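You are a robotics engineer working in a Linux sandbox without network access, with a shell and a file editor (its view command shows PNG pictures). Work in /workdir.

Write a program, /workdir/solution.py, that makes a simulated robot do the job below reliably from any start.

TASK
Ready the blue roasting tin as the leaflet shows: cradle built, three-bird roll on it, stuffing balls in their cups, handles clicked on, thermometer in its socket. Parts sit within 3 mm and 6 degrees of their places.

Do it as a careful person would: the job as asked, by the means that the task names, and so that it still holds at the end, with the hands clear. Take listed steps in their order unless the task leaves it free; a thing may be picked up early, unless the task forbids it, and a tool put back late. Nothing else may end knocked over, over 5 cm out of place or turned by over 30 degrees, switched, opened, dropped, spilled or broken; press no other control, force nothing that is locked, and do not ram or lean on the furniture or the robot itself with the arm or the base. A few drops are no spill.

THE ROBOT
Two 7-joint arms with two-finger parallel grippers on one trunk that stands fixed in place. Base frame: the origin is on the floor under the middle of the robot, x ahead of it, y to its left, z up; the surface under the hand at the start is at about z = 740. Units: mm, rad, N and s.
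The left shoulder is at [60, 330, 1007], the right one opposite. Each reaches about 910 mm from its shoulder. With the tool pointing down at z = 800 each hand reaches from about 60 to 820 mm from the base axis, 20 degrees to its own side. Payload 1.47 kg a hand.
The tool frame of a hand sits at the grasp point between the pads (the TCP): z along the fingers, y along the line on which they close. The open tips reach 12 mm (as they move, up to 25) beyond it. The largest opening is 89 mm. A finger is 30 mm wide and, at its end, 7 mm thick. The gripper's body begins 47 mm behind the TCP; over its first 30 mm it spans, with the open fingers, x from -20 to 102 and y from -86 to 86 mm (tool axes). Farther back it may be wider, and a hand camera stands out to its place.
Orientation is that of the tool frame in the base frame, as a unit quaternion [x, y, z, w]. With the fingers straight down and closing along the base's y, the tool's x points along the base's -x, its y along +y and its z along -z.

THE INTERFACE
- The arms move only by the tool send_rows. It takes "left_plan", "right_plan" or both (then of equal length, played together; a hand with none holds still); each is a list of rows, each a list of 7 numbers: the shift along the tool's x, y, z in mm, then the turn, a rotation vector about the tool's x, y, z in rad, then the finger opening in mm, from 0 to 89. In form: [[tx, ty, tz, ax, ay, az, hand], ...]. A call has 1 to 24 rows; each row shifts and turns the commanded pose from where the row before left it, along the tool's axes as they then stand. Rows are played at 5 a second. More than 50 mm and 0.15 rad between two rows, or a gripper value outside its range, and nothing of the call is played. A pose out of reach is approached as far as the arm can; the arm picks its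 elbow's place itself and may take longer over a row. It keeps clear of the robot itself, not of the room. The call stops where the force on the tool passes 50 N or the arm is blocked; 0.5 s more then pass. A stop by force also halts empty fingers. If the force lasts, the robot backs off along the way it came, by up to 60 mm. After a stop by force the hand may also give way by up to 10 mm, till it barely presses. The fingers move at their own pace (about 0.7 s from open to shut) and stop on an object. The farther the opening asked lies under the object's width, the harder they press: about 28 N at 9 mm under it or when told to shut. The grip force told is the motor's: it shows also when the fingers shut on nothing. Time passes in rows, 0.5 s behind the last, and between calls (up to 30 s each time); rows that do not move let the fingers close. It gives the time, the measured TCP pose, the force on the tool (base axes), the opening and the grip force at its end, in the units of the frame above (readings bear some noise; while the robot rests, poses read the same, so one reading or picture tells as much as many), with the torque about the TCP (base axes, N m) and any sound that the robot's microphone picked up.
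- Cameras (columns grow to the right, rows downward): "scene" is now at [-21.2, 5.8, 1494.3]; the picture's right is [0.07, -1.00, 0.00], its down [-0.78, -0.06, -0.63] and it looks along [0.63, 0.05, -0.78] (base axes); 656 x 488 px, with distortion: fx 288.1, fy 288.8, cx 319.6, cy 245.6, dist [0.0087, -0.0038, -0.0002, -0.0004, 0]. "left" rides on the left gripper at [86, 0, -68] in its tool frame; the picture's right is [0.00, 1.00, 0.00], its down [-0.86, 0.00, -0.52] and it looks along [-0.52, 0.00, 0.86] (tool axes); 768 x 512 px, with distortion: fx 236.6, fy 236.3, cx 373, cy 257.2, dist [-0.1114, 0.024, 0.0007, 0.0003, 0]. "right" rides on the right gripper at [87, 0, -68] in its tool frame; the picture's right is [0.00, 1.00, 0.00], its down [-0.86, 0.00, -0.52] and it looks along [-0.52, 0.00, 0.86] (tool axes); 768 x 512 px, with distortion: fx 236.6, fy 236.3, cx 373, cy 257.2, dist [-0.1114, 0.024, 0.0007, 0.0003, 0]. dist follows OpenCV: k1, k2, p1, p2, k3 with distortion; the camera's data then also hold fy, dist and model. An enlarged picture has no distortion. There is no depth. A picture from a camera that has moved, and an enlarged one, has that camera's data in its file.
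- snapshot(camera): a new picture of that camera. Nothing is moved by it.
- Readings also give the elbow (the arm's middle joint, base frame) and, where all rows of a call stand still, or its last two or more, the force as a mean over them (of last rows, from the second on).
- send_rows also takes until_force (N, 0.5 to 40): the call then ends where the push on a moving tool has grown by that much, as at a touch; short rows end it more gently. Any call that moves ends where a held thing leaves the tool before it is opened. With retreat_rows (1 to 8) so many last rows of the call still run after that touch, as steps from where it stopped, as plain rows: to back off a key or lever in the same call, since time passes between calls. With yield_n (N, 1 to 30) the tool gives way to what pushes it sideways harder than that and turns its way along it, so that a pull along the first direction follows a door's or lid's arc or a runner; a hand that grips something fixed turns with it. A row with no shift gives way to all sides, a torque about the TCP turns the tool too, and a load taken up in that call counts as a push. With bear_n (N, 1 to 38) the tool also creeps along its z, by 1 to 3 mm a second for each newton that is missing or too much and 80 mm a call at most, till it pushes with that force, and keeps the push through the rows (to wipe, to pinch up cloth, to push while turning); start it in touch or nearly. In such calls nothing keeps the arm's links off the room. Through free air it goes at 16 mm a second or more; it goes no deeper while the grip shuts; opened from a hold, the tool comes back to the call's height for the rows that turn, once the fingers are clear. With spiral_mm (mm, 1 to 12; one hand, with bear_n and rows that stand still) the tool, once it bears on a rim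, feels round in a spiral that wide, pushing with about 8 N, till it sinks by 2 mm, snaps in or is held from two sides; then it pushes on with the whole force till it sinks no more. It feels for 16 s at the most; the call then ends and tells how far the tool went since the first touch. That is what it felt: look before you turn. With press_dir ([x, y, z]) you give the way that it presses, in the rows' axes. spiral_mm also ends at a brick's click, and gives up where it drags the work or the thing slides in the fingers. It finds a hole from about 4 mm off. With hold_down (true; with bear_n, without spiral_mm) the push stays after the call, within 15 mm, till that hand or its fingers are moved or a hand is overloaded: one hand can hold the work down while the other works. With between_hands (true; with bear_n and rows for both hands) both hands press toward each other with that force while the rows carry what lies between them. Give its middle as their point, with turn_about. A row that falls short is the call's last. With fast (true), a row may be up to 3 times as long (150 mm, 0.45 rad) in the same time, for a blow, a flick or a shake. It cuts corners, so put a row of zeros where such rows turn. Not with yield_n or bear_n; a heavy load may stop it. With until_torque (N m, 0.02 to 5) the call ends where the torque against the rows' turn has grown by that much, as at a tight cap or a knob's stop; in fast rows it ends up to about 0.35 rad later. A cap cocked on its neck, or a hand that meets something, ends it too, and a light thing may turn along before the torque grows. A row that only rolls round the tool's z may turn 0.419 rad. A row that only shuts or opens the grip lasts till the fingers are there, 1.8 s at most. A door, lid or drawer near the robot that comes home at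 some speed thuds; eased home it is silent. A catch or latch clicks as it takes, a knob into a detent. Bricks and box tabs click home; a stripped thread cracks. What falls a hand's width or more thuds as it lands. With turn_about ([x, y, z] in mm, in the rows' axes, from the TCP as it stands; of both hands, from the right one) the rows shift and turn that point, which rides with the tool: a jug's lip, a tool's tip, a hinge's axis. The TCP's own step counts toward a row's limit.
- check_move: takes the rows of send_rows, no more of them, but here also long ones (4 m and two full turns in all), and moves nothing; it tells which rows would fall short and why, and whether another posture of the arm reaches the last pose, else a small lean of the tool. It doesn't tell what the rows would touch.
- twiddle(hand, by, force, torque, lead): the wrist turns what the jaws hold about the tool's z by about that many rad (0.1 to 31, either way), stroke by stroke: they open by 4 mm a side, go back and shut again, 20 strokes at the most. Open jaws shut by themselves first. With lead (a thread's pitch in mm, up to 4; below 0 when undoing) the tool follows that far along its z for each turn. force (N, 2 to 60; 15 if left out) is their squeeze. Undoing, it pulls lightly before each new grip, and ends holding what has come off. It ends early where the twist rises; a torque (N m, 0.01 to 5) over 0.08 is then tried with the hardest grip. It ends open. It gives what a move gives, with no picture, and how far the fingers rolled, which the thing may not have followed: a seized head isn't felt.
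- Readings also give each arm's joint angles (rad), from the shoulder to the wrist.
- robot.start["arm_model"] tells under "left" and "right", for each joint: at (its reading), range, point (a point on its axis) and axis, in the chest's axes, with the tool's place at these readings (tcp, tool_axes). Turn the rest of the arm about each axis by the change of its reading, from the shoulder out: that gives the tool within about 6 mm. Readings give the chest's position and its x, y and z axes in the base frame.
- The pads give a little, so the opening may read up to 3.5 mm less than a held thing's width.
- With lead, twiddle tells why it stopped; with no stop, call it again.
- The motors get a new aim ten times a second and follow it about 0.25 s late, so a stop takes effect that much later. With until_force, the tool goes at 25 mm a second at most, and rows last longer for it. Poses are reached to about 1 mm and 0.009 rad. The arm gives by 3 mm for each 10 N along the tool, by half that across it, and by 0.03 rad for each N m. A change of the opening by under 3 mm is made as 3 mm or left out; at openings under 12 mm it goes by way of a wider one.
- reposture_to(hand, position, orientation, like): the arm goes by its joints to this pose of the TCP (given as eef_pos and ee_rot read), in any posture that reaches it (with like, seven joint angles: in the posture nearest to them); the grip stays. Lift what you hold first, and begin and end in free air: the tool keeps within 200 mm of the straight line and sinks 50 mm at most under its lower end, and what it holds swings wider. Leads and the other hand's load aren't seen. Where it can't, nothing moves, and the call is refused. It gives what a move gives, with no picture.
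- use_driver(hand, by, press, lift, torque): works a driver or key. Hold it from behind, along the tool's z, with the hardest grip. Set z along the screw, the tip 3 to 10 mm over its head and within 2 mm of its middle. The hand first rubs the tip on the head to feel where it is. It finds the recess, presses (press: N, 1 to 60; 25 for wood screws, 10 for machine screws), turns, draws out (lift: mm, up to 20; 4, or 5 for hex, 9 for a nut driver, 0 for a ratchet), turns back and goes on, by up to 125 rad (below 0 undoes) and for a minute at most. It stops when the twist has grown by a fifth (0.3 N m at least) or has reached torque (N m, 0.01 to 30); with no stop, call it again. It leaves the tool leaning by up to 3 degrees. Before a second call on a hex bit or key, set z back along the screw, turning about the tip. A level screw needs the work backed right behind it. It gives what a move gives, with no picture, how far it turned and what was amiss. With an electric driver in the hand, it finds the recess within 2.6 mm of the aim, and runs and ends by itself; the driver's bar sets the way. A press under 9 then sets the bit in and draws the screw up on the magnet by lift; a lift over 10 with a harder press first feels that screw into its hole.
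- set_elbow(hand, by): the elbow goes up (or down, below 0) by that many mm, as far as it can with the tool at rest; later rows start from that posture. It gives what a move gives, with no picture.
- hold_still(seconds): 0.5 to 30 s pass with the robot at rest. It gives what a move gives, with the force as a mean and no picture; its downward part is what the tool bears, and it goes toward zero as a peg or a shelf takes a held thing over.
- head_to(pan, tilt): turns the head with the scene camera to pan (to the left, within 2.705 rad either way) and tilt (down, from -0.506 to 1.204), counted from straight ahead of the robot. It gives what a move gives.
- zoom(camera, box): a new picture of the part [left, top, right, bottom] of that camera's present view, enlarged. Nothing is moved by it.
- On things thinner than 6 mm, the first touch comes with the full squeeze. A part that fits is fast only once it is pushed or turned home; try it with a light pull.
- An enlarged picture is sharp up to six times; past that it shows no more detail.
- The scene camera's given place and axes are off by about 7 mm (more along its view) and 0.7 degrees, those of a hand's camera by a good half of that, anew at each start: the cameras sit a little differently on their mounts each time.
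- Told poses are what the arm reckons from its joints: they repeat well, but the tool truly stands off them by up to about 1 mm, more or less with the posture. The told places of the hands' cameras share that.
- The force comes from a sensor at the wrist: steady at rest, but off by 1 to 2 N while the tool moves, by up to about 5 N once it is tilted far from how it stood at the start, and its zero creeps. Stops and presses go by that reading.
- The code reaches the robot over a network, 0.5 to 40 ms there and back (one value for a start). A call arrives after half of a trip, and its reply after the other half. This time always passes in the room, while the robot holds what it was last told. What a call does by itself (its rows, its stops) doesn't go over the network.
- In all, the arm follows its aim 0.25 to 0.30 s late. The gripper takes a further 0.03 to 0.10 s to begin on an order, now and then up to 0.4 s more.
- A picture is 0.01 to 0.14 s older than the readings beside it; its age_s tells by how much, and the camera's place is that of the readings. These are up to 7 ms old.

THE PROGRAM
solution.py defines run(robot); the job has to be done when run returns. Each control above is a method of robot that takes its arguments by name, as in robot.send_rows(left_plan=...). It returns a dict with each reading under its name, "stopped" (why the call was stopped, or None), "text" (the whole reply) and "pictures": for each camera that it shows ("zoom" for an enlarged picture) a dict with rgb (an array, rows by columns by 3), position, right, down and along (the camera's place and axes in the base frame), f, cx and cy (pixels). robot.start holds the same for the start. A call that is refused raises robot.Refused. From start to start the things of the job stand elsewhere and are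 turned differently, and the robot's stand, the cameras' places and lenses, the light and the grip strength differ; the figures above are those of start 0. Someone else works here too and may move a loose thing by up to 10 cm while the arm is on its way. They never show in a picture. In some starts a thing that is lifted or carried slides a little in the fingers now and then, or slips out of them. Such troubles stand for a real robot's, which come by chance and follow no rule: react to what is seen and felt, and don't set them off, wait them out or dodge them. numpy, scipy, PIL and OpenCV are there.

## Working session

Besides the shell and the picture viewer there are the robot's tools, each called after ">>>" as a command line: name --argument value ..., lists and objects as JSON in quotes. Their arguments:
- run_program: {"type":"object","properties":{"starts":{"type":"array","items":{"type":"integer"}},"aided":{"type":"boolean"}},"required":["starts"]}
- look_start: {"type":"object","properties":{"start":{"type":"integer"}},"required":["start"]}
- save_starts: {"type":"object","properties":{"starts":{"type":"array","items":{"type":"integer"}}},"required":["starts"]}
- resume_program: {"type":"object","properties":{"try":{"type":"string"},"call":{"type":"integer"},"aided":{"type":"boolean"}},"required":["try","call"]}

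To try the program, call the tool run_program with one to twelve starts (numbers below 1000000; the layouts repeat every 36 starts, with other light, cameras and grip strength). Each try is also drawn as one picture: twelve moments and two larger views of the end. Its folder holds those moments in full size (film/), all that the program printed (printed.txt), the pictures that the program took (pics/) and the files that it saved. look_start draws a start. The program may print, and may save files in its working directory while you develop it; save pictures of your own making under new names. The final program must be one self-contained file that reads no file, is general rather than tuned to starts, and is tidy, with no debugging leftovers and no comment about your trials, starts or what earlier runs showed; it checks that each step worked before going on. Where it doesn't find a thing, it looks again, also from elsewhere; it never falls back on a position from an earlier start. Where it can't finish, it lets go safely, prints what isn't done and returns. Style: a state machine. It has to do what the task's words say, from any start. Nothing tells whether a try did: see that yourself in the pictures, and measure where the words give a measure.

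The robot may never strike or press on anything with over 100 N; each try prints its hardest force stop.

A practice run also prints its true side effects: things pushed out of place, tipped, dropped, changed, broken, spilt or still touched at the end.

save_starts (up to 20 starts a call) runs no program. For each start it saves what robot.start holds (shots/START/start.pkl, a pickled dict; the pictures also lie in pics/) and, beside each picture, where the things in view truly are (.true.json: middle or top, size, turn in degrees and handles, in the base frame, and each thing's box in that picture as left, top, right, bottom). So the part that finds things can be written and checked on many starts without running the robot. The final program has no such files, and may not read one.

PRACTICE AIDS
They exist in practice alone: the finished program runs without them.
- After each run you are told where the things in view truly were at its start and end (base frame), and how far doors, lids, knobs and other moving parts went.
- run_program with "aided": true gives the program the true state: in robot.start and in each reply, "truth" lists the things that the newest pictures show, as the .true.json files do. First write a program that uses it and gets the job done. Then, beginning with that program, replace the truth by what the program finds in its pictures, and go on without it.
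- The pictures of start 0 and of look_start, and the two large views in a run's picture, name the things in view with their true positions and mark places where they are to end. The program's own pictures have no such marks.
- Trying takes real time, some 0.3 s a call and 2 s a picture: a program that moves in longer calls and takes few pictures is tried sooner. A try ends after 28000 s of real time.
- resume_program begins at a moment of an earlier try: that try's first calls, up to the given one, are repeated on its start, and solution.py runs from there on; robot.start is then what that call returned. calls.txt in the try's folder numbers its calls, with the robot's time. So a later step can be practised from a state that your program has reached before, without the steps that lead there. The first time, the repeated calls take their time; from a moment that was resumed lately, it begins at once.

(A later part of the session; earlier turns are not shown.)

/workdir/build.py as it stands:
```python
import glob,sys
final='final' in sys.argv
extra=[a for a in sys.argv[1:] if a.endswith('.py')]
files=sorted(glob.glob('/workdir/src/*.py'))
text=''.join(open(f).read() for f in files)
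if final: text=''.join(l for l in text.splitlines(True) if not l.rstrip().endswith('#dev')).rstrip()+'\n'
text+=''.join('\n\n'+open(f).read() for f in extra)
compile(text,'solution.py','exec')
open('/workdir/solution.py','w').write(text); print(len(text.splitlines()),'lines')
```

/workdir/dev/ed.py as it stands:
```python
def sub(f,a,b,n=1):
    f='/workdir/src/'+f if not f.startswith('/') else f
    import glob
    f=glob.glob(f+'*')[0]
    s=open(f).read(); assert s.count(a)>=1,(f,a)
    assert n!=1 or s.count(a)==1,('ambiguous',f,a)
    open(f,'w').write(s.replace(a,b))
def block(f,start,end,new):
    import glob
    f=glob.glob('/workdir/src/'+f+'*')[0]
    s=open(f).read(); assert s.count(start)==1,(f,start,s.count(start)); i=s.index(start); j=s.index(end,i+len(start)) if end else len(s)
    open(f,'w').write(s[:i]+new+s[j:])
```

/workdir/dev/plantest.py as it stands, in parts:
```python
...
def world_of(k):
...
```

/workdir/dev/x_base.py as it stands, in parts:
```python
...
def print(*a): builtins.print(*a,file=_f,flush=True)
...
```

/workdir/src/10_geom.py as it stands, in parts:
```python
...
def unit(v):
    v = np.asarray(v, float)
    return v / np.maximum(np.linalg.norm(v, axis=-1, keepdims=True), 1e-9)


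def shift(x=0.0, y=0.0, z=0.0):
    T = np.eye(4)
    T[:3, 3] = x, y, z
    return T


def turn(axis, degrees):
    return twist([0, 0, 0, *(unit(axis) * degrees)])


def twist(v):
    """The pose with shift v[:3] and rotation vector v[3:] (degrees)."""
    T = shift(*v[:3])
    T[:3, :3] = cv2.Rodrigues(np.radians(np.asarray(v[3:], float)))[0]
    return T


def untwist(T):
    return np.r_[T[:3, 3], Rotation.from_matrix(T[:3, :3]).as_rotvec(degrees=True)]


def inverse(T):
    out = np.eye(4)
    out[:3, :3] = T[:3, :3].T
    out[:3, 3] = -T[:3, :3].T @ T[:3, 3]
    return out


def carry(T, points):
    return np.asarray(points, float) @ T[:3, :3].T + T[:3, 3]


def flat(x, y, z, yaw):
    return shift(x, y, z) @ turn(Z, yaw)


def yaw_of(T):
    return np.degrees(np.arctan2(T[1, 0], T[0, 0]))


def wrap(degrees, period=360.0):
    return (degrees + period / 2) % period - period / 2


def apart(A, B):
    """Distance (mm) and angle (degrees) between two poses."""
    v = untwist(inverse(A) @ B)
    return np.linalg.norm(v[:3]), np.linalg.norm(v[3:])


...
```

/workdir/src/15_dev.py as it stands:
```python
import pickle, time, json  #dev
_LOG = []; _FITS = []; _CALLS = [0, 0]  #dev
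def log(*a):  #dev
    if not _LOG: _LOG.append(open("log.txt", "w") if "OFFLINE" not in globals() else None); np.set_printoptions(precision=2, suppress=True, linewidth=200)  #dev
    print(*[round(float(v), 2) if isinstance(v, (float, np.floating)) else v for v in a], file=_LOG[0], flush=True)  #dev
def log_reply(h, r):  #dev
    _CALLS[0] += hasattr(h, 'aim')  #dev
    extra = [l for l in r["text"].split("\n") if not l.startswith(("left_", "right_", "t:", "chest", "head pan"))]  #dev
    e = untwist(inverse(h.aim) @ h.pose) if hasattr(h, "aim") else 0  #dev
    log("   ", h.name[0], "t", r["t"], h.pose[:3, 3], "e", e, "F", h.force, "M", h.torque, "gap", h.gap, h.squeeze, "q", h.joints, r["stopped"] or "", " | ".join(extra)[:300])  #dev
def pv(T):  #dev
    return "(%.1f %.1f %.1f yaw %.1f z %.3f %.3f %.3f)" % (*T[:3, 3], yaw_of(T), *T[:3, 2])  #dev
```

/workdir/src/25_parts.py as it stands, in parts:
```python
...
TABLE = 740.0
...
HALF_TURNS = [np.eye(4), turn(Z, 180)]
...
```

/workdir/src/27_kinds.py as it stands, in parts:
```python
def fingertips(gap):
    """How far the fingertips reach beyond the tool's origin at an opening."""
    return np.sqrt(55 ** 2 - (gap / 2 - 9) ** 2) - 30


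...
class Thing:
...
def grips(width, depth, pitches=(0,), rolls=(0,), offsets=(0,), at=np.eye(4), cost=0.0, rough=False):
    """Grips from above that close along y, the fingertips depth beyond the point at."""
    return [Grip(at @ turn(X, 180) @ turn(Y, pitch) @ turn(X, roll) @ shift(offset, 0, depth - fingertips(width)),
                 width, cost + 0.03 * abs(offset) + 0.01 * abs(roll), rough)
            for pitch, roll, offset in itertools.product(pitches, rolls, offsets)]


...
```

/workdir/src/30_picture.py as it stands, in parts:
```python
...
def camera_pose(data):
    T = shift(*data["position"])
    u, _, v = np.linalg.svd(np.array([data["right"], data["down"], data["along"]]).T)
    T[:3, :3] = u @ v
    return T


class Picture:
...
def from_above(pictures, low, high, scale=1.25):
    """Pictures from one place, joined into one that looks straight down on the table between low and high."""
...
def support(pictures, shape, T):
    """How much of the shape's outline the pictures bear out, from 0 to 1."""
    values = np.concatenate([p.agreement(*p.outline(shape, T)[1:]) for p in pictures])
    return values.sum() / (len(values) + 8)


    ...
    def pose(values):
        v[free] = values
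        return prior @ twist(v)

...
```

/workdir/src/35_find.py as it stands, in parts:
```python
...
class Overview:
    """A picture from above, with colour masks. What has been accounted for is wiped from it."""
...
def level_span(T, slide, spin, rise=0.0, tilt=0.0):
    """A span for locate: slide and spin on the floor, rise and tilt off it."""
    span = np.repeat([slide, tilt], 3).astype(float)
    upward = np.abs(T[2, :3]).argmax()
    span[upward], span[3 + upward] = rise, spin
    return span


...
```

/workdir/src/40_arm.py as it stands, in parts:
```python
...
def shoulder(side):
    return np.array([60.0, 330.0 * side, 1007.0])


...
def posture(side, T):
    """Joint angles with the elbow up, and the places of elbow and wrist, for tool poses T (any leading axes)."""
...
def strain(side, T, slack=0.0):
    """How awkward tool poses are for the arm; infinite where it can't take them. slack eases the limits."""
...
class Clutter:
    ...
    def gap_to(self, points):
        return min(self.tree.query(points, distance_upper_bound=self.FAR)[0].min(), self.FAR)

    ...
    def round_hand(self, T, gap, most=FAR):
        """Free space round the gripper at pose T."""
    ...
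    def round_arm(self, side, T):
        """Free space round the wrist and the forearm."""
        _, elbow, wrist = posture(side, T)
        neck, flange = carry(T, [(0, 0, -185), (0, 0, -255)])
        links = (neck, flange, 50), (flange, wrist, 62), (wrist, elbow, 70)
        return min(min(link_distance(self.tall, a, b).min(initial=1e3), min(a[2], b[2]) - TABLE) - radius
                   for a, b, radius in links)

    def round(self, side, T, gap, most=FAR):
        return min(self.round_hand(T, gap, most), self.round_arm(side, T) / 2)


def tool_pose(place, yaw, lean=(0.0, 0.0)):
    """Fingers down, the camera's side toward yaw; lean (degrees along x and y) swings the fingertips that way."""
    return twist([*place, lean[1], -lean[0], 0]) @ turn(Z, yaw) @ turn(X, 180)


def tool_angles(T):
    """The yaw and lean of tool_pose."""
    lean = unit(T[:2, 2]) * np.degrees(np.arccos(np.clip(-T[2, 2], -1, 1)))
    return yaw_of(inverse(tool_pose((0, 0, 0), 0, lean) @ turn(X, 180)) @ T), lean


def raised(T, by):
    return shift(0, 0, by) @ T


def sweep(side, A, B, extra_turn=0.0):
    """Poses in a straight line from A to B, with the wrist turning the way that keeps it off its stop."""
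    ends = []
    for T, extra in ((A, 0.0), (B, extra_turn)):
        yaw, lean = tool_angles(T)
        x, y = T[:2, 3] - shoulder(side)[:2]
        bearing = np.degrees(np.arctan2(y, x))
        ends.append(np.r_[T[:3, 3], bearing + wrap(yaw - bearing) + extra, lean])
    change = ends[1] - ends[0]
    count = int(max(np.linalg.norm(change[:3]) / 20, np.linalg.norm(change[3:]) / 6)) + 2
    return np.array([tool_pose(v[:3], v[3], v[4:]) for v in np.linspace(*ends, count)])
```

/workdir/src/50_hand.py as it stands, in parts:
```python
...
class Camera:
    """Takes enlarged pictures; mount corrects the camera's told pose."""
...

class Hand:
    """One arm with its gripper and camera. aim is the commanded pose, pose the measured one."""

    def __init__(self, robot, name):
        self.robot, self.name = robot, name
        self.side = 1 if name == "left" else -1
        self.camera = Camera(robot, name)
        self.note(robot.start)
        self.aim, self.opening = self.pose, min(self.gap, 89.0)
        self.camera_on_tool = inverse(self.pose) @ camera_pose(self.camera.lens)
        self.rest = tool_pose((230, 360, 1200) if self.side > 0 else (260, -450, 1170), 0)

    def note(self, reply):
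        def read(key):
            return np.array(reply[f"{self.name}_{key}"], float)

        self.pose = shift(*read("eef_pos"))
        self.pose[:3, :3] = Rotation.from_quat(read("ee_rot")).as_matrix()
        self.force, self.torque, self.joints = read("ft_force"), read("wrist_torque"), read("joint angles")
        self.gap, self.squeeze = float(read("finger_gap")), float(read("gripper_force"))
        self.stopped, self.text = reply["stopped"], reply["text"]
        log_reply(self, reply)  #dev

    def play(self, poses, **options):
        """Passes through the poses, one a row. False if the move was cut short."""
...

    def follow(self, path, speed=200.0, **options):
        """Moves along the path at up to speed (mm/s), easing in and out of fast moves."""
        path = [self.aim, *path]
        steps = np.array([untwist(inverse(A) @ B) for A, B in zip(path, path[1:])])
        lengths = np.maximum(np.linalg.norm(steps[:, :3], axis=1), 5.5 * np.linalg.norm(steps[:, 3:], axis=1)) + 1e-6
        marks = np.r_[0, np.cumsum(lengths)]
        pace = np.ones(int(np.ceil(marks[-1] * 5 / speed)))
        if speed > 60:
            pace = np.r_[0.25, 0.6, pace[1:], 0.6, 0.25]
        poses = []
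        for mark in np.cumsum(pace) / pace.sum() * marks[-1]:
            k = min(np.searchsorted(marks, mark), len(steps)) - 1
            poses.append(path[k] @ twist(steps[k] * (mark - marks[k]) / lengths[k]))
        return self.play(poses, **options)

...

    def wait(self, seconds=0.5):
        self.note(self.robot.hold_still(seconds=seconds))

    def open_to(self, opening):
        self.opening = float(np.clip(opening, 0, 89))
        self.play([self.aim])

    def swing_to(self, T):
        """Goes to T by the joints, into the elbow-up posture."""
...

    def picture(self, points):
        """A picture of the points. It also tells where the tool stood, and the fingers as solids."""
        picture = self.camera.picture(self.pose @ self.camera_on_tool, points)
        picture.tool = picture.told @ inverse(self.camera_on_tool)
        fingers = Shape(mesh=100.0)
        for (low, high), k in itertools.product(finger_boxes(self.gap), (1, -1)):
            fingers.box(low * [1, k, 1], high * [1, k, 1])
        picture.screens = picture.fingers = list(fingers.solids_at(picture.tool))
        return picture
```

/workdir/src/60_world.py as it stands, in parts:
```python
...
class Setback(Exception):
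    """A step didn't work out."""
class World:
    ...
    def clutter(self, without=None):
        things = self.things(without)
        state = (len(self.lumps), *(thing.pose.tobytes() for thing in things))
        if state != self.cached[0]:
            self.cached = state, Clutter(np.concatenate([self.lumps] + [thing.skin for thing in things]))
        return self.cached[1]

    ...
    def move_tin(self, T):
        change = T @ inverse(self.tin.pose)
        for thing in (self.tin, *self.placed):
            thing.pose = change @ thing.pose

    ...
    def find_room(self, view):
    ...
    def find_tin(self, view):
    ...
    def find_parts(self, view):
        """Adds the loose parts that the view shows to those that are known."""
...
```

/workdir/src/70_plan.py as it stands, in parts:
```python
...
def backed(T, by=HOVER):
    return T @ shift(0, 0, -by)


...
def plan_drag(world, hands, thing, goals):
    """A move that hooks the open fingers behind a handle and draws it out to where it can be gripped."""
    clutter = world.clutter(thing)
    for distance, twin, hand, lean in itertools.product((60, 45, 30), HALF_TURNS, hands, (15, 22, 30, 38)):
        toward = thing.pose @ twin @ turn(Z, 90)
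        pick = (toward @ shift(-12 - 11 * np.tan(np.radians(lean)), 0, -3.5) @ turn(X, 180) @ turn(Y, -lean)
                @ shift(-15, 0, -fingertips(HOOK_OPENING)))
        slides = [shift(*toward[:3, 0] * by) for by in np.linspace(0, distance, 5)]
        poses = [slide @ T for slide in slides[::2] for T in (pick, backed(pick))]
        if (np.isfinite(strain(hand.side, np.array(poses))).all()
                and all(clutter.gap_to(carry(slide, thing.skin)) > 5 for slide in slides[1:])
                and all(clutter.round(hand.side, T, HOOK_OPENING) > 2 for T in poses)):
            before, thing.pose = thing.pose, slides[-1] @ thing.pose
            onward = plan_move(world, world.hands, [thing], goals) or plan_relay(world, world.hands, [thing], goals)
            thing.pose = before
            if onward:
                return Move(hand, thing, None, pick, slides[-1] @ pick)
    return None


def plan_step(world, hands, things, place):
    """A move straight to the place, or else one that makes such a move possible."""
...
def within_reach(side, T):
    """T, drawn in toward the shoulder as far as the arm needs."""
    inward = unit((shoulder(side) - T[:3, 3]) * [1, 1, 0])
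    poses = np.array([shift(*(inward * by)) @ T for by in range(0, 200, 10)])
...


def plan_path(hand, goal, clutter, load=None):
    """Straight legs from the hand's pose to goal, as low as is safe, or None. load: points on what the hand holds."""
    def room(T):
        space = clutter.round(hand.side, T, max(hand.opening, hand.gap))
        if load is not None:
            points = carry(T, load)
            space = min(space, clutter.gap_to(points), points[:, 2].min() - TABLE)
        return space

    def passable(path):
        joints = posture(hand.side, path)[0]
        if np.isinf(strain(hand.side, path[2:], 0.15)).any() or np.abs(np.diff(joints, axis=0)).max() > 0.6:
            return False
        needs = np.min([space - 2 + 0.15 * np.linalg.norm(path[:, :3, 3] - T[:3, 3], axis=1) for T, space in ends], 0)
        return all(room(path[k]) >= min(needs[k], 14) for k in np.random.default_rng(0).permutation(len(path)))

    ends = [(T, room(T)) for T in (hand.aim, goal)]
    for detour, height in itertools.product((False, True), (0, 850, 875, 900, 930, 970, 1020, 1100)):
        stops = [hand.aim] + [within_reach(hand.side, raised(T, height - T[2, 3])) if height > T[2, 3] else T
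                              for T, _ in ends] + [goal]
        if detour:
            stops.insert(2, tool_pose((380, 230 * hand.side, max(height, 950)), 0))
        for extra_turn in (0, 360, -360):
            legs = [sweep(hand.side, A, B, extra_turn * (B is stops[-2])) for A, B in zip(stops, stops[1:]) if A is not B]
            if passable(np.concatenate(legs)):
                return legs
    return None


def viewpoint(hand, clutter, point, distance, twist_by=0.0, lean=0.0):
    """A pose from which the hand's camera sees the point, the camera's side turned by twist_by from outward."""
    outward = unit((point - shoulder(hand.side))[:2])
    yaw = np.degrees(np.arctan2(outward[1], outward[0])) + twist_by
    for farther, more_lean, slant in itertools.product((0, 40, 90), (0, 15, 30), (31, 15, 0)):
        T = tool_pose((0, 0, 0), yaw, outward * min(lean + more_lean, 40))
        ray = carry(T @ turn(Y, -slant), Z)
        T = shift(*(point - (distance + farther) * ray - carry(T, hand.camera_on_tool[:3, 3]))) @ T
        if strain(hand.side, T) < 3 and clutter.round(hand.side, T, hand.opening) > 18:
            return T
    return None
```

```bash
cd /workdir && cat > /tmp/t2.py <<'EOF'
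import sys; sys.path.insert(0,'/workdir/dev')
from plantest import *
def show(k,side,A,B,gap):
    w=world_of(k); c=w.clutter()
    for hgt in (0,900):
        st=[A]+[within_reach(side,raised(T,hgt-T[2,3])) if hgt>T[2,3] else T for T in (A,B)]+[B]
        p=np.concatenate([sweep(side,a,b) for a,b in zip(st,st[1:]) if a is not b])
        print(hgt,len(p),np.abs(np.diff(posture(side,p)[0],axis=0)).max(0))
        print(strain(side,p,0.15).round(1)); print(np.array([c.round_hand(T,gap) for T in p]).round()); print(np.array([c.round_arm(side,T) for T in p]).round())
show(6,1,tool_pose((636,110,870),-90),tool_pose((726,391,850),93),16)
for k,xy in ((6,(500,513)),(9,(551,467)),(5,(448,448))):
    w=world_of(k); w.loose=[t for t in w.loose if t.kind is HANDLE]
    t=min(w.loose,key=lambda t:np.linalg.norm(t.pose[:2,3]-xy)); w.loose=[t]; c=w.clutter(t)
    for twin in HALF_TURNS:
        toward=t.pose@twin@turn(Z,90)
        if toward[1,0]>0: continue
        print(k,[round(c.gap_to(carry(shift(*toward[:3,0]*d),t.skin))) for d in (15,30,45,60)])
        for lean in (15,22,30,38):
            pick=(toward @ shift(-12 - 11 * np.tan(np.radians(lean)), 0, -3.5) @ turn(X, 180) @ turn(Y, -lean)@ shift(-15, 0, -fingertips(HOOK_OPENING)))
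            print(lean,[(round(c.round_hand(T,60)),round(c.round_arm(1,T)),float(strain(1,T).round(1))) for T in (pick,backed(pick),shift(*toward[:3,0]*45)@pick)])
EOF
python3 /tmp/t2.py
```

```text
0 32 [0.02 0.02 0.   0.03 0.   0.01 0.09]
[0.1 0.1 0.1 0.1 0.1 0.1 0.1 0.1 0.1 0.  0.  0.  0.  0.  0.  0.  0.  0.  0.  0.  0.1 0.1 0.1 0.1 0.1 0.1 0.1 0.1 0.1 0.1 0.1 0.2]
[30. 30. 30. 30. 30. 30. 30. 30. 30. 30. 30. 30. 30. 30. 30. 30. 30. 30. 30. 30. 30. 30. 30. 30. 30. 30. 30. 30. 28. 19. 13. 10.]
[239. 236. 233. 230. 227. 224. 221. 218. 215. 212. 209. 206. 203. 200. 197. 194. 189. 181. 174. 167. 159. 152. 144. 135. 126. 117. 108.  99.  90.  81.  73.  64.]
900 39 [0.02 0.02 0.   0.03 0.   0.04 0.09]
[0.1 0.1 0.1 0.1 0.1 0.1 0.1 0.1 0.1 0.1 0.1 0.1 0.  0.  0.  0.  0.  0.  0.  0.  0.  0.  0.  0.1 0.1 0.1 0.1 0.1 0.1 0.1 0.1 0.1 0.1 0.1 0.2 0.2 0.2 0.2 0.2]
[30. 30. 30. 30. 30. 30. 30. 30. 30. 30. 30. 30. 30. 30. 30. 30. 30. 30. 30. 30. 30. 30. 30. 30. 30. 30. 30. 30. 30. 30. 30. 27. 17.  9. -0. -0. -0. -0. 10.]
[239. 238. 236. 236. 233. 231. 228. 225. 222. 219. 216. 213. 210. 207. 205. 202. 199. 196. 193. 190. 187. 185. 182. 175. 167. 158. 150. 142. 134. 127. 119. 111. 104.
  96.  90.  90.  79.  71.  64.]
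6 [30, 30, 30, 30]
15 [(-2, -52, 0.9), (-21, -18, 0.4), (8, -18, 0.9)]
22 [(1, -46, 1.0), (-8, 6, 0.6), (8, -10, 0.9)]
30 [(3, -33, 0.9), (6, 30, 0.5), (8, 8, 0.8)]
38 [(6, -10, 0.6), (30, 48, 0.5), (0, 32, 0.5)]
9 [30, 30, 30, 30]
15 [(-4, -52, 0.3), (-25, -20, 0.3), (8, -19, 0.3)]
22 [(4, -41, 0.3), (-4, 4, 0.3), (8, -2, 0.3)]
30 [(5, -21, 0.4), (6, 37, 0.3), (8, 21, 0.3)]
38 [(8, 3, 0.4), (30, 61, 0.4), (-2, 46, 0.4)]
5 [30, 30, 30, 30]
15 [(8, -45, 0.8), (-14, -7, 0.3), (8, -11, 0.7)]
22 [(8, -33, 0.6), (-4, 20, 0.3), (8, 6, 0.5)]
30 [(8, -13, 0.4), (20, 50, 0.3), (8, 29, 0.4)]
38 [(3, 13, 0.4), (30, 72, 0.4), (0, 56, 0.4)]
```

```bash
cd /workdir && python3 - <<'EOF'
import sys; sys.path.insert(0,'/workdir/dev')
from ed import *
sub('70','''    for distance, twin, hand, lean in itertools.product((60, 45, 30), HALF_TURNS, hands, (15, 22, 30, 38)):
        toward = thing.pose @ twin @ turn(Z, 90)
        pick = (toward @ shift(-12 - 11 * np.tan(np.radians(lean)), 0, -3.5) @ turn(X, 180) @ turn(Y, -lean)
                @ shift(-15, 0, -fingertips(HOOK_OPENING)))
''','''    for distance, lean, twin, flip, hand in itertools.product((90, 75, 60, 45, 30), (15, 25, 35, 42, 49), HALF_TURNS,
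                                                              HALF_TURNS, hands):
        toward = thing.pose @ twin @ turn(Z, 90)
        pick = (toward @ shift(-12 - 9.5 * np.tan(np.radians(lean)), 0, -2) @ turn(X, 180) @ turn(Y, -lean)
                @ shift(-15, 0, -fingertips(HOOK_OPENING)) @ flip)
''')
block('70','def plan_path','def viewpoint','''def detours(side, A, B):
    """Ways from A to B as lists of stops: straight, then over ever higher arches, then round by chance."""
    def lifted(T, height):
        return within_reach(side, raised(T, height - T[2, 3])) if height > T[2, 3] else T

    for height in (0, 850, 875, 900, 930, 970):
        yield [A, lifted(A, height), lifted(B, height), B]
    random = np.random.default_rng(0)
    for k in range(400):
        stops = []
        for near, far in ((A, B), (B, A)):
            T = (near if random.random() < 0.7 else far).copy()
            T[:3, 3] = near[:3, 3] + (far - near)[:3, 3] * random.uniform(0, 0.5)
            scatter = (30 + k / 3) * random.normal([-0.4, -0.4 * side, 0.8], 0.7)
            stops.append(within_reach(side, shift(*scatter) @ T))
        yield [A, *stops, B]


def plan_path(hand, goal, clutter, load=None):
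    """Straight legs from the hand's pose to goal that keep clear, or None. load: points on what the hand holds."""
    def room(T):
        space = clutter.round(hand.side, T, max(hand.opening, hand.gap), 16)
        if load is not None:
            points = carry(T, load)
            space = min(space, clutter.gap_to(points), points[:, 2].min() - TABLE)
        return space

    def passable(path):
        if np.abs(np.diff(posture(hand.side, path)[0], axis=0)).max() > 0.6:
            return False
        if np.isinf(strain(hand.side, path[2:], 0.15)).any():
            return False
        needs = np.min([0.7 * space - 1 + 0.08 * np.linalg.norm(path[:, :3, 3] - T[:3, 3], axis=1)
                        for T, space in ends], 0)
        return all(room(path[k]) >= min(needs[k], 14) for k in np.random.default_rng(0).permutation(len(path)))

    ends = [(T, room(T)) for T in (hand.aim, goal)]
    for stops in detours(hand.side, hand.aim, goal):
        legs = [sweep(hand.side, A, B) for A, B in zip(stops, stops[1:]) if A is not B]
        if passable(np.concatenate(legs)):
            return legs
    return None


''')
block('40','def sweep(','\n\n\n','''def sweep(side, A, B):
    """Poses in a straight line from A to B, with the wrist turning the way that keeps it off its stop."""
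    ends = []
    for T in (A, B):
        yaw, lean = tool_angles(T)
        x, y = T[:2, 3] - shoulder(side)[:2]
        bearing = np.degrees(np.arctan2(y, x))
        ends.append(np.r_[T[:3, 3], bearing + wrap(yaw - bearing), lean])
    change = ends[1] - ends[0]
    count = int(max(np.linalg.norm(change[:3]) / 20, np.linalg.norm(change[3:]) / 6)) + 2
    return np.array([tool_pose(v[:3], v[3], v[4:]) for v in np.linspace(*ends, count)])''')
EOF
python3 dev/plantest.py 0 1 3 4 5 > /tmp/o1 & python3 dev/plantest.py 6 7 8 9 10; wait; cat /tmp/o1
```

```text
6 14 l l l l l l l r r l l l l r r r l>rest l l>drag l l>rest r
7 10 l l l l l l l l l l l l l l r r l l>rest l l>rest r
8 9 l l l l l l l r r r l l r r r r l l>rest l r
9 15 l l l l l l l r r r r l l r r r l l>drag l r>rest l
10 12 l l l l l l l r r r l r r r r r l l>drag l l
0 10 l l l l l l l r l r l l r r r r l l>rest l l>rest r
1 11 l l l l l l l l l l l l l l l r l l>rest l l>rest l
3 15 l l l l l l l l l l l l l r r r l>rest l l>drag l l>rest r
4 17 l l l l l l l r r r l l l r l r l l>rest l l>rest r
5 17 l l l l l l l r r r r l r r r r l>rest l l>drag l l>rest l
```

```bash
cd /workdir && python3 - <<'EOF'
import sys; sys.path.insert(0,'/workdir/dev')
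from ed import *
block('50','    def follow(self','    def wait(','''    def follow(self, legs, speed=200.0, **options):
        """Moves along the legs (lists of poses) at up to speed, in mm/s."""
        poses = [self.aim]
        for leg in legs:
            poses += paced([poses[-1], *leg], speed)
        return self.play(poses[1:] + poses[-1:] * (not options), **options)

    def go(self, T, speed=120.0, **options):
        return self.follow([[T]], speed, **options)

    def feel(self, T, speed, force):
        """Moves to T, unless it meets something first. True if it did."""
        return not self.go(T, speed, until_force=force)

    def settle(self, T, within=0.25):
        """Goes to T and corrects what the arm falls short by."""
        self.go(T, 60)
        for _ in range(3):
            error = T[:3, 3] - self.pose[:3, 3]
            if within < np.linalg.norm(error[:2]) < 3:
                self.go(shift(*error[:2]) @ self.aim)

''')
sub('50','class Hand:','''def paced(path, speed):
    """One pose a row along the path; fast moves ease in and out."""
    steps = np.array([untwist(inverse(A) @ B) for A, B in zip(path, path[1:])])
    lengths = np.maximum(np.linalg.norm(steps[:, :3], axis=1), 5.5 * np.linalg.norm(steps[:, 3:], axis=1)) + 1e-6
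    marks = np.r_[0, np.cumsum(lengths)]
    pace = np.ones(int(np.ceil(marks[-1] * 5 / speed)))
    if speed > 60 and marks[-1] > 8:
        pace = np.r_[0.25, 0.6, pace[1:], 0.6, 0.25]
    poses = []
    for mark in np.cumsum(pace) / pace.sum() * marks[-1]:
        k = min(np.searchsorted(marks, mark), len(steps)) - 1
        poses.append(path[k] @ twist(steps[k] * (mark - marks[k]) / lengths[k]))
    return poses


class Hand:''')
sub('50','''    def picture(self, points):
        """A picture of the points. It also''','''    def raise_elbow(self):
        """Brings an elbow that has drifted outward back up."""
        if abs(self.joints[2]) > 0.3:
            by = posture(self.side, self.pose)[1][2] - self.elbow[2]
            try:
                self.note(self.robot.set_elbow(hand=self.name, by=float(max(by, 5))))
            except self.robot.Refused as refusal:
                log("REFUSED", refusal)  #dev
                return

    def picture(self, points):
        """A picture of the points. It also''')
sub('50','''        self.gap, self.squeeze = float(read("finger_gap")), float(read("gripper_force"))
''','''        self.gap, self.squeeze, self.elbow = float(read("finger_gap")), float(read("gripper_force")), read("elbow")
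''')
sub('50','        self.aim, self.opening = self.pose, min(self.gap, 89.0)\n','        self.aim, self.opening = self.pose, min(self.gap, 89.0)\n        self.parked = self.calibrated = False\n')
EOF
cat > src/80_job.py <<'EOF'
# ---------------------------------------------------------------- the job

class State(Enum):
    START = auto()
    CALIBRATE = auto()
    SURVEY = auto()
    CHOOSE = auto()
    AIM = auto()
    DRAG = auto()
    GRASP = auto()
    LIFT = auto()
    CARRY = auto()
    SEAT = auto()
    RELEASE = auto()
    CHECK = auto()
    RECOVER = auto()
    FINISH = auto()
    DONE = auto()


def round_about(thing, margin):
    """Points that frame a thing in a picture."""
    skin = thing.kind.shape.skin
    return carry(thing.pose, list(itertools.product(*zip(skin.min(0) - margin, skin.max(0) + margin))))


class Job:
    """The state machine. Each state is a method that returns the next state; a Setback leads to RECOVER."""

    def __init__(self, robot):
        self.robot = robot
        self.hands = [Hand(robot, "left"), Hand(robot, "right")]
        self.scene = Camera(robot, "scene")
        self.world = World(tuple(self.hands))
        self.move = self.held = self.trouble = None
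        self.setbacks = 0

    def run(self, state=State.START):
        while state is not State.DONE:
            log("==", state.name); checkpoint(self, state)  #dev
            try:
                state = getattr(self, state.name.lower())()
            except Setback as setback:
                log("SETBACK", setback); print("setback in", state.name, setback)  #dev
                self.trouble, state = setback, State.RECOVER

    # ------------------------------------------------------------ moving and looking

    @property
    def hand(self):
        return self.hands[0]

    def use(self, hand):
        """Makes this the working hand, with the other one out of the way."""
        if hand is not self.hand:
            self.park(self.hand)
            self.hands.reverse()

    def park(self, hand):
        if not hand.parked:
            self.travel(hand.rest)
            hand.parked = True

    def travel(self, goal):
        hand = self.hand
        load = carry(self.held.pose, self.held.kind.shape.skin[::2]) if self.held else None
        legs = plan_path(hand, goal, self.world.clutter(), load)
        if legs is None:
            raise Setback("there is no clear way for the arm")
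        hand.parked = False
        if not hand.follow(legs, 160 if self.held else 220):
            raise Setback("the arm was stopped on its way")
        hand.raise_elbow()

    def overview(self):
        self.park(self.hand)
        pose, pictures = camera_pose(self.scene.lens), []
        for xs, ys in itertools.product(((150, 530), (530, 930)), ((-520, -140), (-140, 240), (240, 640))):
            pictures.append(self.scene.picture(pose, list(itertools.product(xs, ys, (TABLE, TABLE + 40)))))
        return Overview(from_above(pictures, (120, -560), (1000, 700)))

    def sight_tin(self, pictures, slide=5.0):
        """Brings the tin's pose up to date. False if the pictures don't show it."""
        tin = self.world.tin
        self.world.move_tin(flat(*tin.pose[:2, 3], TABLE, yaw_of(tin.pose)))
        T = self.world.fit(pictures, tin, [slide, slide, 2.5, 0.4, 0.4, slide / 3], self.held)
        if T is not None:
            self.world.move_tin(T)
        return T is not None

    # ------------------------------------------------------------ states: getting to know the table

    def start(self):
        for hand in self.hands:
            hand.parked = hand.parked or hand.swing_to(hand.rest)
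        view = self.overview()
        self.world.find_room(view)
        self.world.find_tin(view)
        return State.CALIBRATE

    def calibrate(self):
        """Corrects the mounts of all cameras by their views of the tin."""
        world, tin = self.world, self.world.tin
        for hand in world.hands:
            self.use(hand)
            pictures, poses = [], []
            for distance, twist_by, lean in ((280, 0, 0), (240, 75, 0), (240, -75, 0), (230, 0, 30)):
                T = viewpoint(hand, world.clutter(), tin.pose[:3, 3], distance, twist_by, lean)
                if T is None:
                    continue
                self.travel(T)
                pictures.append(hand.picture(round_about(tin, 20)))
                slide = 12 if poses else 30
                T = world.fit(pictures[-1:], tin, [slide, slide, 8, 0.7, 0.7, 3])
                if T is None:
                    raise Setback("the tin isn't where it was")
                poses.append(T)
            hand.camera.mount, T = calibrate(pictures, poses, tin.pose, [20, 20, 2, 0.3, 0.3, 3])
            log("mount", hand.name, untwist(hand.camera.mount), pv(T), [support([p], TIN.shape, T) for p in pictures])  #dev
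            world.move_tin(T)
        self.park(self.hand)
        picture = self.scene.picture(camera_pose(self.scene.lens), round_about(tin, 40))
        T = world.fit([picture], tin, [30, 30, 0, 0, 0, 3])
        if T is None:
            raise Setback("the tin isn't where it was")
        self.scene.mount, _ = calibrate([picture], [T], tin.pose, [0.3, 0.3, 0.3, 0.05, 0.05, 0.1])
        log("mount scene", untwist(self.scene.mount))  #dev
        return State.SURVEY

    def survey(self):
        world, view = self.world, self.overview()
        world.find_room(view)
        world.lumps = world.find_parts(view)
        return State.CHOOSE

    def choose(self):
        world, place = self.world, self.world.due()
        if not place:
            return State.FINISH
        things = [thing for thing in world.loose if thing.kind is place.kind]
        if not things:
            raise Setback(f"no {place.kind.name} is in sight")
        self.move = plan_step(world, self.hands, things, place)
        if not self.move:
            raise Setback(f"no {place.kind.name} can be brought to its place")
        log("move", self.move.hand.name, place.kind.name, pv(self.move.pick), "->", pv(self.move.put), self.move.place is not None)  #dev
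        return State.AIM

    # ------------------------------------------------------------ states: taking a part

    def close_look(self, thing, hover):
        """Two pictures of a thing: from beside hover, then from hover."""
        hand, clutter, pictures = self.hand, self.world.clutter(), []
        step = np.array(thing.kind.sidestep, float)
        aside = [raised(hover, up) @ shift(*step * share) for up in (0, 20) for share in (1, -1, 0.6, -0.6)]
        aside = [T for T in aside if strain(hand.side, T) < 9 and clutter.round(hand.side, T, hand.opening) > 12]
        for T in aside[:1] + [hover]:
            self.travel(T)
            pictures.append(hand.picture(round_about(thing, 22)))
        return pictures

    def aim(self):
        world, move, thing = self.world, self.move, self.move.thing
        self.use(move.hand)
        self.hand.opening = move.grip.width + thing.kind.margin if move.grip else HOOK_OPENING
        pictures = self.close_look(thing, backed(move.pick))
        T = world.fit(pictures, thing, level_span(thing.pose, 10, 5, 3, 1))
        if T is None:
            world.loose.remove(thing)
            raise Setback(f"the {thing.kind.name} isn't where it was")
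        thing.pose = T
        self.move = plan_step(world, [self.hand], [thing], world.due())
        if not self.move:
            return State.CHOOSE
        return State.GRASP if self.move.grip else State.DRAG

    def approach(self):
        """Brings the open fingers to the move's pick pose."""
        hand, move = self.hand, self.move
        opening = move.grip.width + move.thing.kind.margin if move.grip else HOOK_OPENING
        hand.opening = opening
        if max(apart(hand.aim, backed(move.pick))) > 8:
            self.travel(backed(move.pick))
        hand.go(backed(move.pick, 32))
        if hand.feel(move.pick, 25, 5):
            hand.go(backed(move.pick))
            raise Setback("the fingers met something on their way down")

    def drag(self):
        hand, move = self.hand, self.move
        self.approach()
        hand.feel(move.put, 25, 8)
        move.thing.pose = hand.pose @ inverse(move.pick) @ move.thing.pose
        hand.go(backed(shift(*unit(move.pick - move.put)[:3, 3] * 0) @ hand.aim))
        return State.CHOOSE

    def grasp(self):
        hand, move, kind = self.hand, self.move, self.move.thing.kind
        self.approach()
        hand.open_to(move.grip.width - kind.pinch)
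        if not (move.grip.width - 4.5 < hand.gap < move.grip.width + 3 and hand.squeeze > 1.5):
            hand.open_to(move.grip.width + kind.margin)
            hand.go(backed(move.pick))
            raise Setback(f"the fingers missed the {kind.name}")
        self.held = Thing(kind, inverse(hand.pose) @ move.thing.pose)
        self.world.loose.remove(move.thing)
        log("held", untwist(self.held.pose @ move.grip.pose))  #dev
        self.sight_held()  #dev
        return State.LIFT

    def sight_held(self):
        """Brings the pose of the part in the fingers up to date."""
        hand, held = self.hand, self.held
        thing = Thing(held.kind, hand.pose @ held.pose)
        picture = hand.picture(round_about(thing, 8))
        thing.pose = picture.tool @ held.pose
        T = self.world.fit([picture], thing, [3, 3, 3, 2, 2, 2])
        if T is not None:  #dev
            log("  in hand", untwist(inverse(picture.tool) @ T @ self.move.grip.pose))  #dev
        return None if T is None else inverse(picture.tool) @ T

    def lift(self):
        hand = self.hand
        if not hand.go(raised(hand.aim, 50), 60):
            raise Setback("the part was lost as it was lifted")
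        self.sight_held()
        return State.CARRY

    # ------------------------------------------------------------ states: putting it in its place

    def carry(self):
        move = self.move
        self.travel(raised(move.put, 50))
        if move.place:
            before = self.world.tin.pose
            if not self.sight_tin([self.hand.picture(round_about(self.world.tin, 10))]):
                raise Setback("the tin isn't where it was")
            move.put = self.world.tin.pose @ inverse(before) @ move.put
        self.sight_held()
        return State.SEAT

    def seat(self):
        hand, move = self.hand, self.move
        centred = self.held.pose.copy()
        centred[1, 3] = inverse(move.grip.pose)[1, 3]
        nominal = inverse(move.grip.pose)
        put = move.put @ shift(*(nominal[:3, 3] - centred[:3, 3]))
        entry = move.place.entry if move.place else 3
        hand.settle(raised(put, entry + 4))
        self.sight_held()  #dev
        if move.place: self.sight_tin([self.hand.picture(round_about(self.world.tin, 10))])  #dev
        hand.feel(raised(hand.aim, -entry - 5), 6, 3)
        height = hand.pose[2, 3] - put[2, 3]
        log("seat height", height)  #dev
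        if height > 2 or self.held.kind is HANDLE:
            hand.play([hand.aim] * 3, bear_n=25.0 if self.held.kind is HANDLE else 12.0, spiral_mm=3.0, press_dir=(-Z @ hand.aim[:3, :3]).tolist())
            log("seat height", hand.pose[2, 3] - put[2, 3])  #dev
        return State.RELEASE

    def release(self):
        hand, move = self.hand, self.move
        move.thing.pose = hand.pose @ self.held.pose
        hand.open_to(move.grip.width + self.held.kind.slack)
        self.held = None
        hand.go(backed(hand.aim, 25), 40)
        hand.go(backed(hand.aim, 45))
        return State.CHECK

    def check(self):
        world, move, thing = self.world, self.move, self.move.thing
        if not move.place:
            world.loose.append(thing)
            return State.CHOOSE
        move.place.part = thing
        thing.pose = world.tin.pose @ move.place.pose
        pictures = [self.hand.picture(round_about(world.tin, 10)), self.hand.picture(round_about(thing, 10))]
        self.sight_tin(pictures[:1])
        T = world.fit(pictures[1:], thing, [4, 4, 4, 3, 3, 3] if thing.kind is not BALL else [5, 5, 0.3, 0, 0, 0])
        log("placed", thing.kind.name, None if T is None else untwist(inverse(thing.pose) @ T))  #dev
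        return State.CHOOSE

    def recover(self):
        self.setbacks += 1
        return State.FINISH

    def finish(self):
        if not self.held:
            self.park(self.hand)
        return State.DONE


def run(robot):
    Job(robot).run()
EOF
cat >> src/15_dev.py <<'EOF'
STOP = [99]  #dev
class _P(pickle.Pickler):  #dev
    def persistent_id(s, o):  #dev
        if o is s.robot: return ("robot",)  #dev
        if isinstance(o, Kind): return ("kind", o.name, [k for k, r in RACKS.items() if r.kind is o][0].name if o.name == "rack" else "")  #dev
        if isinstance(o, Grip):  #dev
            for k in (FRAME, ROD, ROLL, BALL, HANDLE, THERMOMETER):  #dev
                if o in k.grips: return ("grip", k.name, k.grips.index(o))  #dev
        if isinstance(o, Clutter): return ("none",)  #dev
        if isinstance(o, np.ndarray) and o.dtype == np.uint8 and o.ndim == 3: return ("rgb", o.shape)  #dev
        if isinstance(o, type) and o.__name__ in ("Job", "World", "Hand", "Camera", "Thing", "Place", "Move", "Grip", "Setback"): return None  #dev
    def reducer_override(s, o):  #dev
        return NotImplemented  #dev
def _plain(o, memo, robot):  #dev
    if id(o) in memo: return ("ref", memo[id(o)])  #dev
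    if o is robot: return ("robot",)  #dev
    if isinstance(o, Kind): return ("kind", o.name if o.name != "rack" else [k for k, r in RACKS.items() if r.kind is o][0].name + " rack")  #dev
    if isinstance(o, (Clutter, Picture, Exception)): return ("v", None)  #dev
    if isinstance(o, np.ndarray) and o.dtype == np.uint8: return ("rgb", o.shape)  #dev
    if isinstance(o, (list, tuple)): return (type(o).__name__, [_plain(x, memo, robot) for x in o])  #dev
    if isinstance(o, dict): return ("dict", [(_plain(k, memo, robot), _plain(x, memo, robot)) for k, x in o.items()])  #dev
    if type(o).__name__ in globals() and hasattr(o, "__dict__") and not isinstance(o, Enum):  #dev
        memo[id(o)] = n = len(memo); return ("obj", type(o).__name__, n, {k: _plain(x, memo, robot) for k, x in o.__dict__.items() if k != "cached"})  #dev
    return ("v", o) if not isinstance(o, Enum) else ("state", o.name)  #dev
def _revive(p, memo, robot):  #dev
    t = p[0]  #dev
    if t == "ref": return memo[p[1]]  #dev
    if t == "robot": return robot  #dev
    if t == "state": return State[p[1]]  #dev
    if t == "kind": return {**{k.name: k for k in globals().values() if isinstance(k, Kind)}, **{k.name + " rack": r.kind for k, r in RACKS.items()}}[p[1]]  #dev
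    if t == "rgb": return np.zeros(p[1], np.uint8)  #dev
    if t in ("list", "tuple"): return {"list": list, "tuple": tuple}[t](_revive(x, memo, robot) for x in p[1])  #dev
    if t == "dict": return {_revive(k, memo, robot): _revive(x, memo, robot) for k, x in p[1]}  #dev
    if t == "obj":  #dev
        memo[p[2]] = o = object.__new__(globals()[p[1]])  #dev
        if p[1] == "World": o.cached = (None, None)  #dev
        for k, x in p[3].items(): setattr(o, k, _revive(x, memo, robot))  #dev
        return o  #dev
    return p[1]  #dev
_STATES = []  #dev
def checkpoint(job, state):  #dev
    if "OFFLINE" in globals(): return  #dev
    if state.name in ("CHOOSE", "SEAT", "RECOVER", "CARRY", "FINISH", "RELEASE", "INSPECT", "DONE"):  #dev
        log("checkpoint", len(_STATES), "call", _CALLS[0] + _CALLS[2]); _STATES.append((state.name, _CALLS[0] + _CALLS[2], _plain(job, {}, job.robot)))  #dev
        pickle.dump(_STATES[-1], open("state%03d.pkl" % (len(_STATES) - 1), "wb")); pickle.dump(_FITS, open("fits.pkl", "wb"))  #dev
        if state.name == "CHOOSE" and len(job.world.placed) >= STOP[0]: job.choose = lambda: State.FINISH  #dev
EOF
python3 - <<'EOF'
import sys; sys.path.insert(0,'/workdir/dev')
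from ed import *
block('15','class _P(','def _plain','')
sub('15','_CALLS = [0, 0]','_CALLS = [0, 0, 0]')
EOF
echo 'STOP[0]=3' > /tmp/x.py; python3 build.py /tmp/x.py
```

```text
1820 lines
```

>>> run_program --starts '[0]'

```text
start 0: the program crashed; ended at 164 s after 113 calls; force stops 0; side effects: none; picture: runs/009_start0/film.png
truly, at the start (base frame, mm): blue roasting tin middle [665.0, 60.0, 758.0], turned -90.0 degrees; cradle frame middle [574.0, 318.0, 791.0], turned -95.0 degrees; cradle frame middle [570.0, 270.0, 791.0], turned -95.0 degrees; cradle rod middle [710.0, 375.0, 759.0], turned -95.0 degrees; cradle rod middle [742.0, 372.0, 759.0], turned -95.0 degrees; cradle rod middle [774.0, 370.0, 759.0], turned -95.0 degrees; cradle rod middle [805.0, 367.0, 759.0], turned -95.0 degrees; cradle rod middle [837.0, 365.0, 759.0], turned -95.0 degrees; three-bird roll middle [734.0, -254.0, 772.0], turned -90.0 degrees; stuffing ball middle [621.0, -170.0, 759.0], turned 67.0 degrees; stuffing ball middle [471.0, -71.0, 755.0], turned -67.0 degrees; stuffing ball middle [434.0, -275.0, 755.0], turned 153.0 degrees; stuffing ball middle [603.0, -287.0, 759.0], turned -13.0 degrees; stuffing ball middle [508.0, -317.0, 755.0], turned 102.0 degrees; stuffing ball middle [846.0, -225.0, 755.0], turned -126.0 degrees; stuffing ball middle [453.0, -191.0, 755.0], turned -87.0 degrees
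truly, at the end (base frame, mm): blue roasting tin middle [665.0, 60.0, 758.0], turned -90.0 degrees; cradle frame middle [665.0, 155.0, 787.0], turned -90.0 degrees; cradle frame middle [665.0, -35.0, 787.0], turned -90.0 degrees; cradle rod middle [710.0, 375.0, 759.0], turned -95.0 degrees; cradle rod middle [665.0, 62.0, 770.0], turned -90.0 degrees; cradle rod middle [774.0, 370.0, 759.0], turned -95.0 degrees; cradle rod middle [806.0, 367.0, 759.0], turned -95.0 degrees; cradle rod middle [838.0, 365.0, 759.0], turned -95.0 degrees; three-bird roll middle [734.0, -254.0, 772.0], turned -90.0 degrees; stuffing ball middle [621.0, -170.0, 759.0], turned 67.0 degrees; stuffing ball middle [471.0, -71.0, 755.0], turned -67.0 degrees; stuffing ball middle [434.0, -275.0, 755.0], turned 153.0 degrees; stuffing ball middle [603.0, -287.0, 759.0], turned -13.0 degrees; stuffing ball middle [508.0, -317.0, 755.0], turned 102.0 degrees; stuffing ball middle [846.0, -225.0, 755.0], turned -126.0 degrees; stuffing ball middle [453.0, -191.0, 755.0], turned -87.0 degrees
Traceback (most recent call last):
  File "solution.py", line 1817, in run
    Job(robot).run()
    ~~~~~~~~~~~~~~^^
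  File "solution.py", line 1564, in run
    log("==", state.name); checkpoint(self, state)  #dev
                           ~~~~~~~~~~^^^^^^^^^^^^^
  File "solution.py", line 125, in checkpoint
    pickle.dump(_STATES[-1], open("state%03d.pkl" % (len(_STATES) - 1), "wb")); pickle.dump(_FITS, open("fits.pkl", "wb"))  #dev
    ~~~~~~~~~~~^^^^^^^^^^^^^^^^^^^^^^^^^^^^^^^^^^^^^^^^^^^^^^^^^^^^^^^^^^^^^^^
AttributeError: Can't get local object 'checkpoint.<locals>.<lambda>'
```

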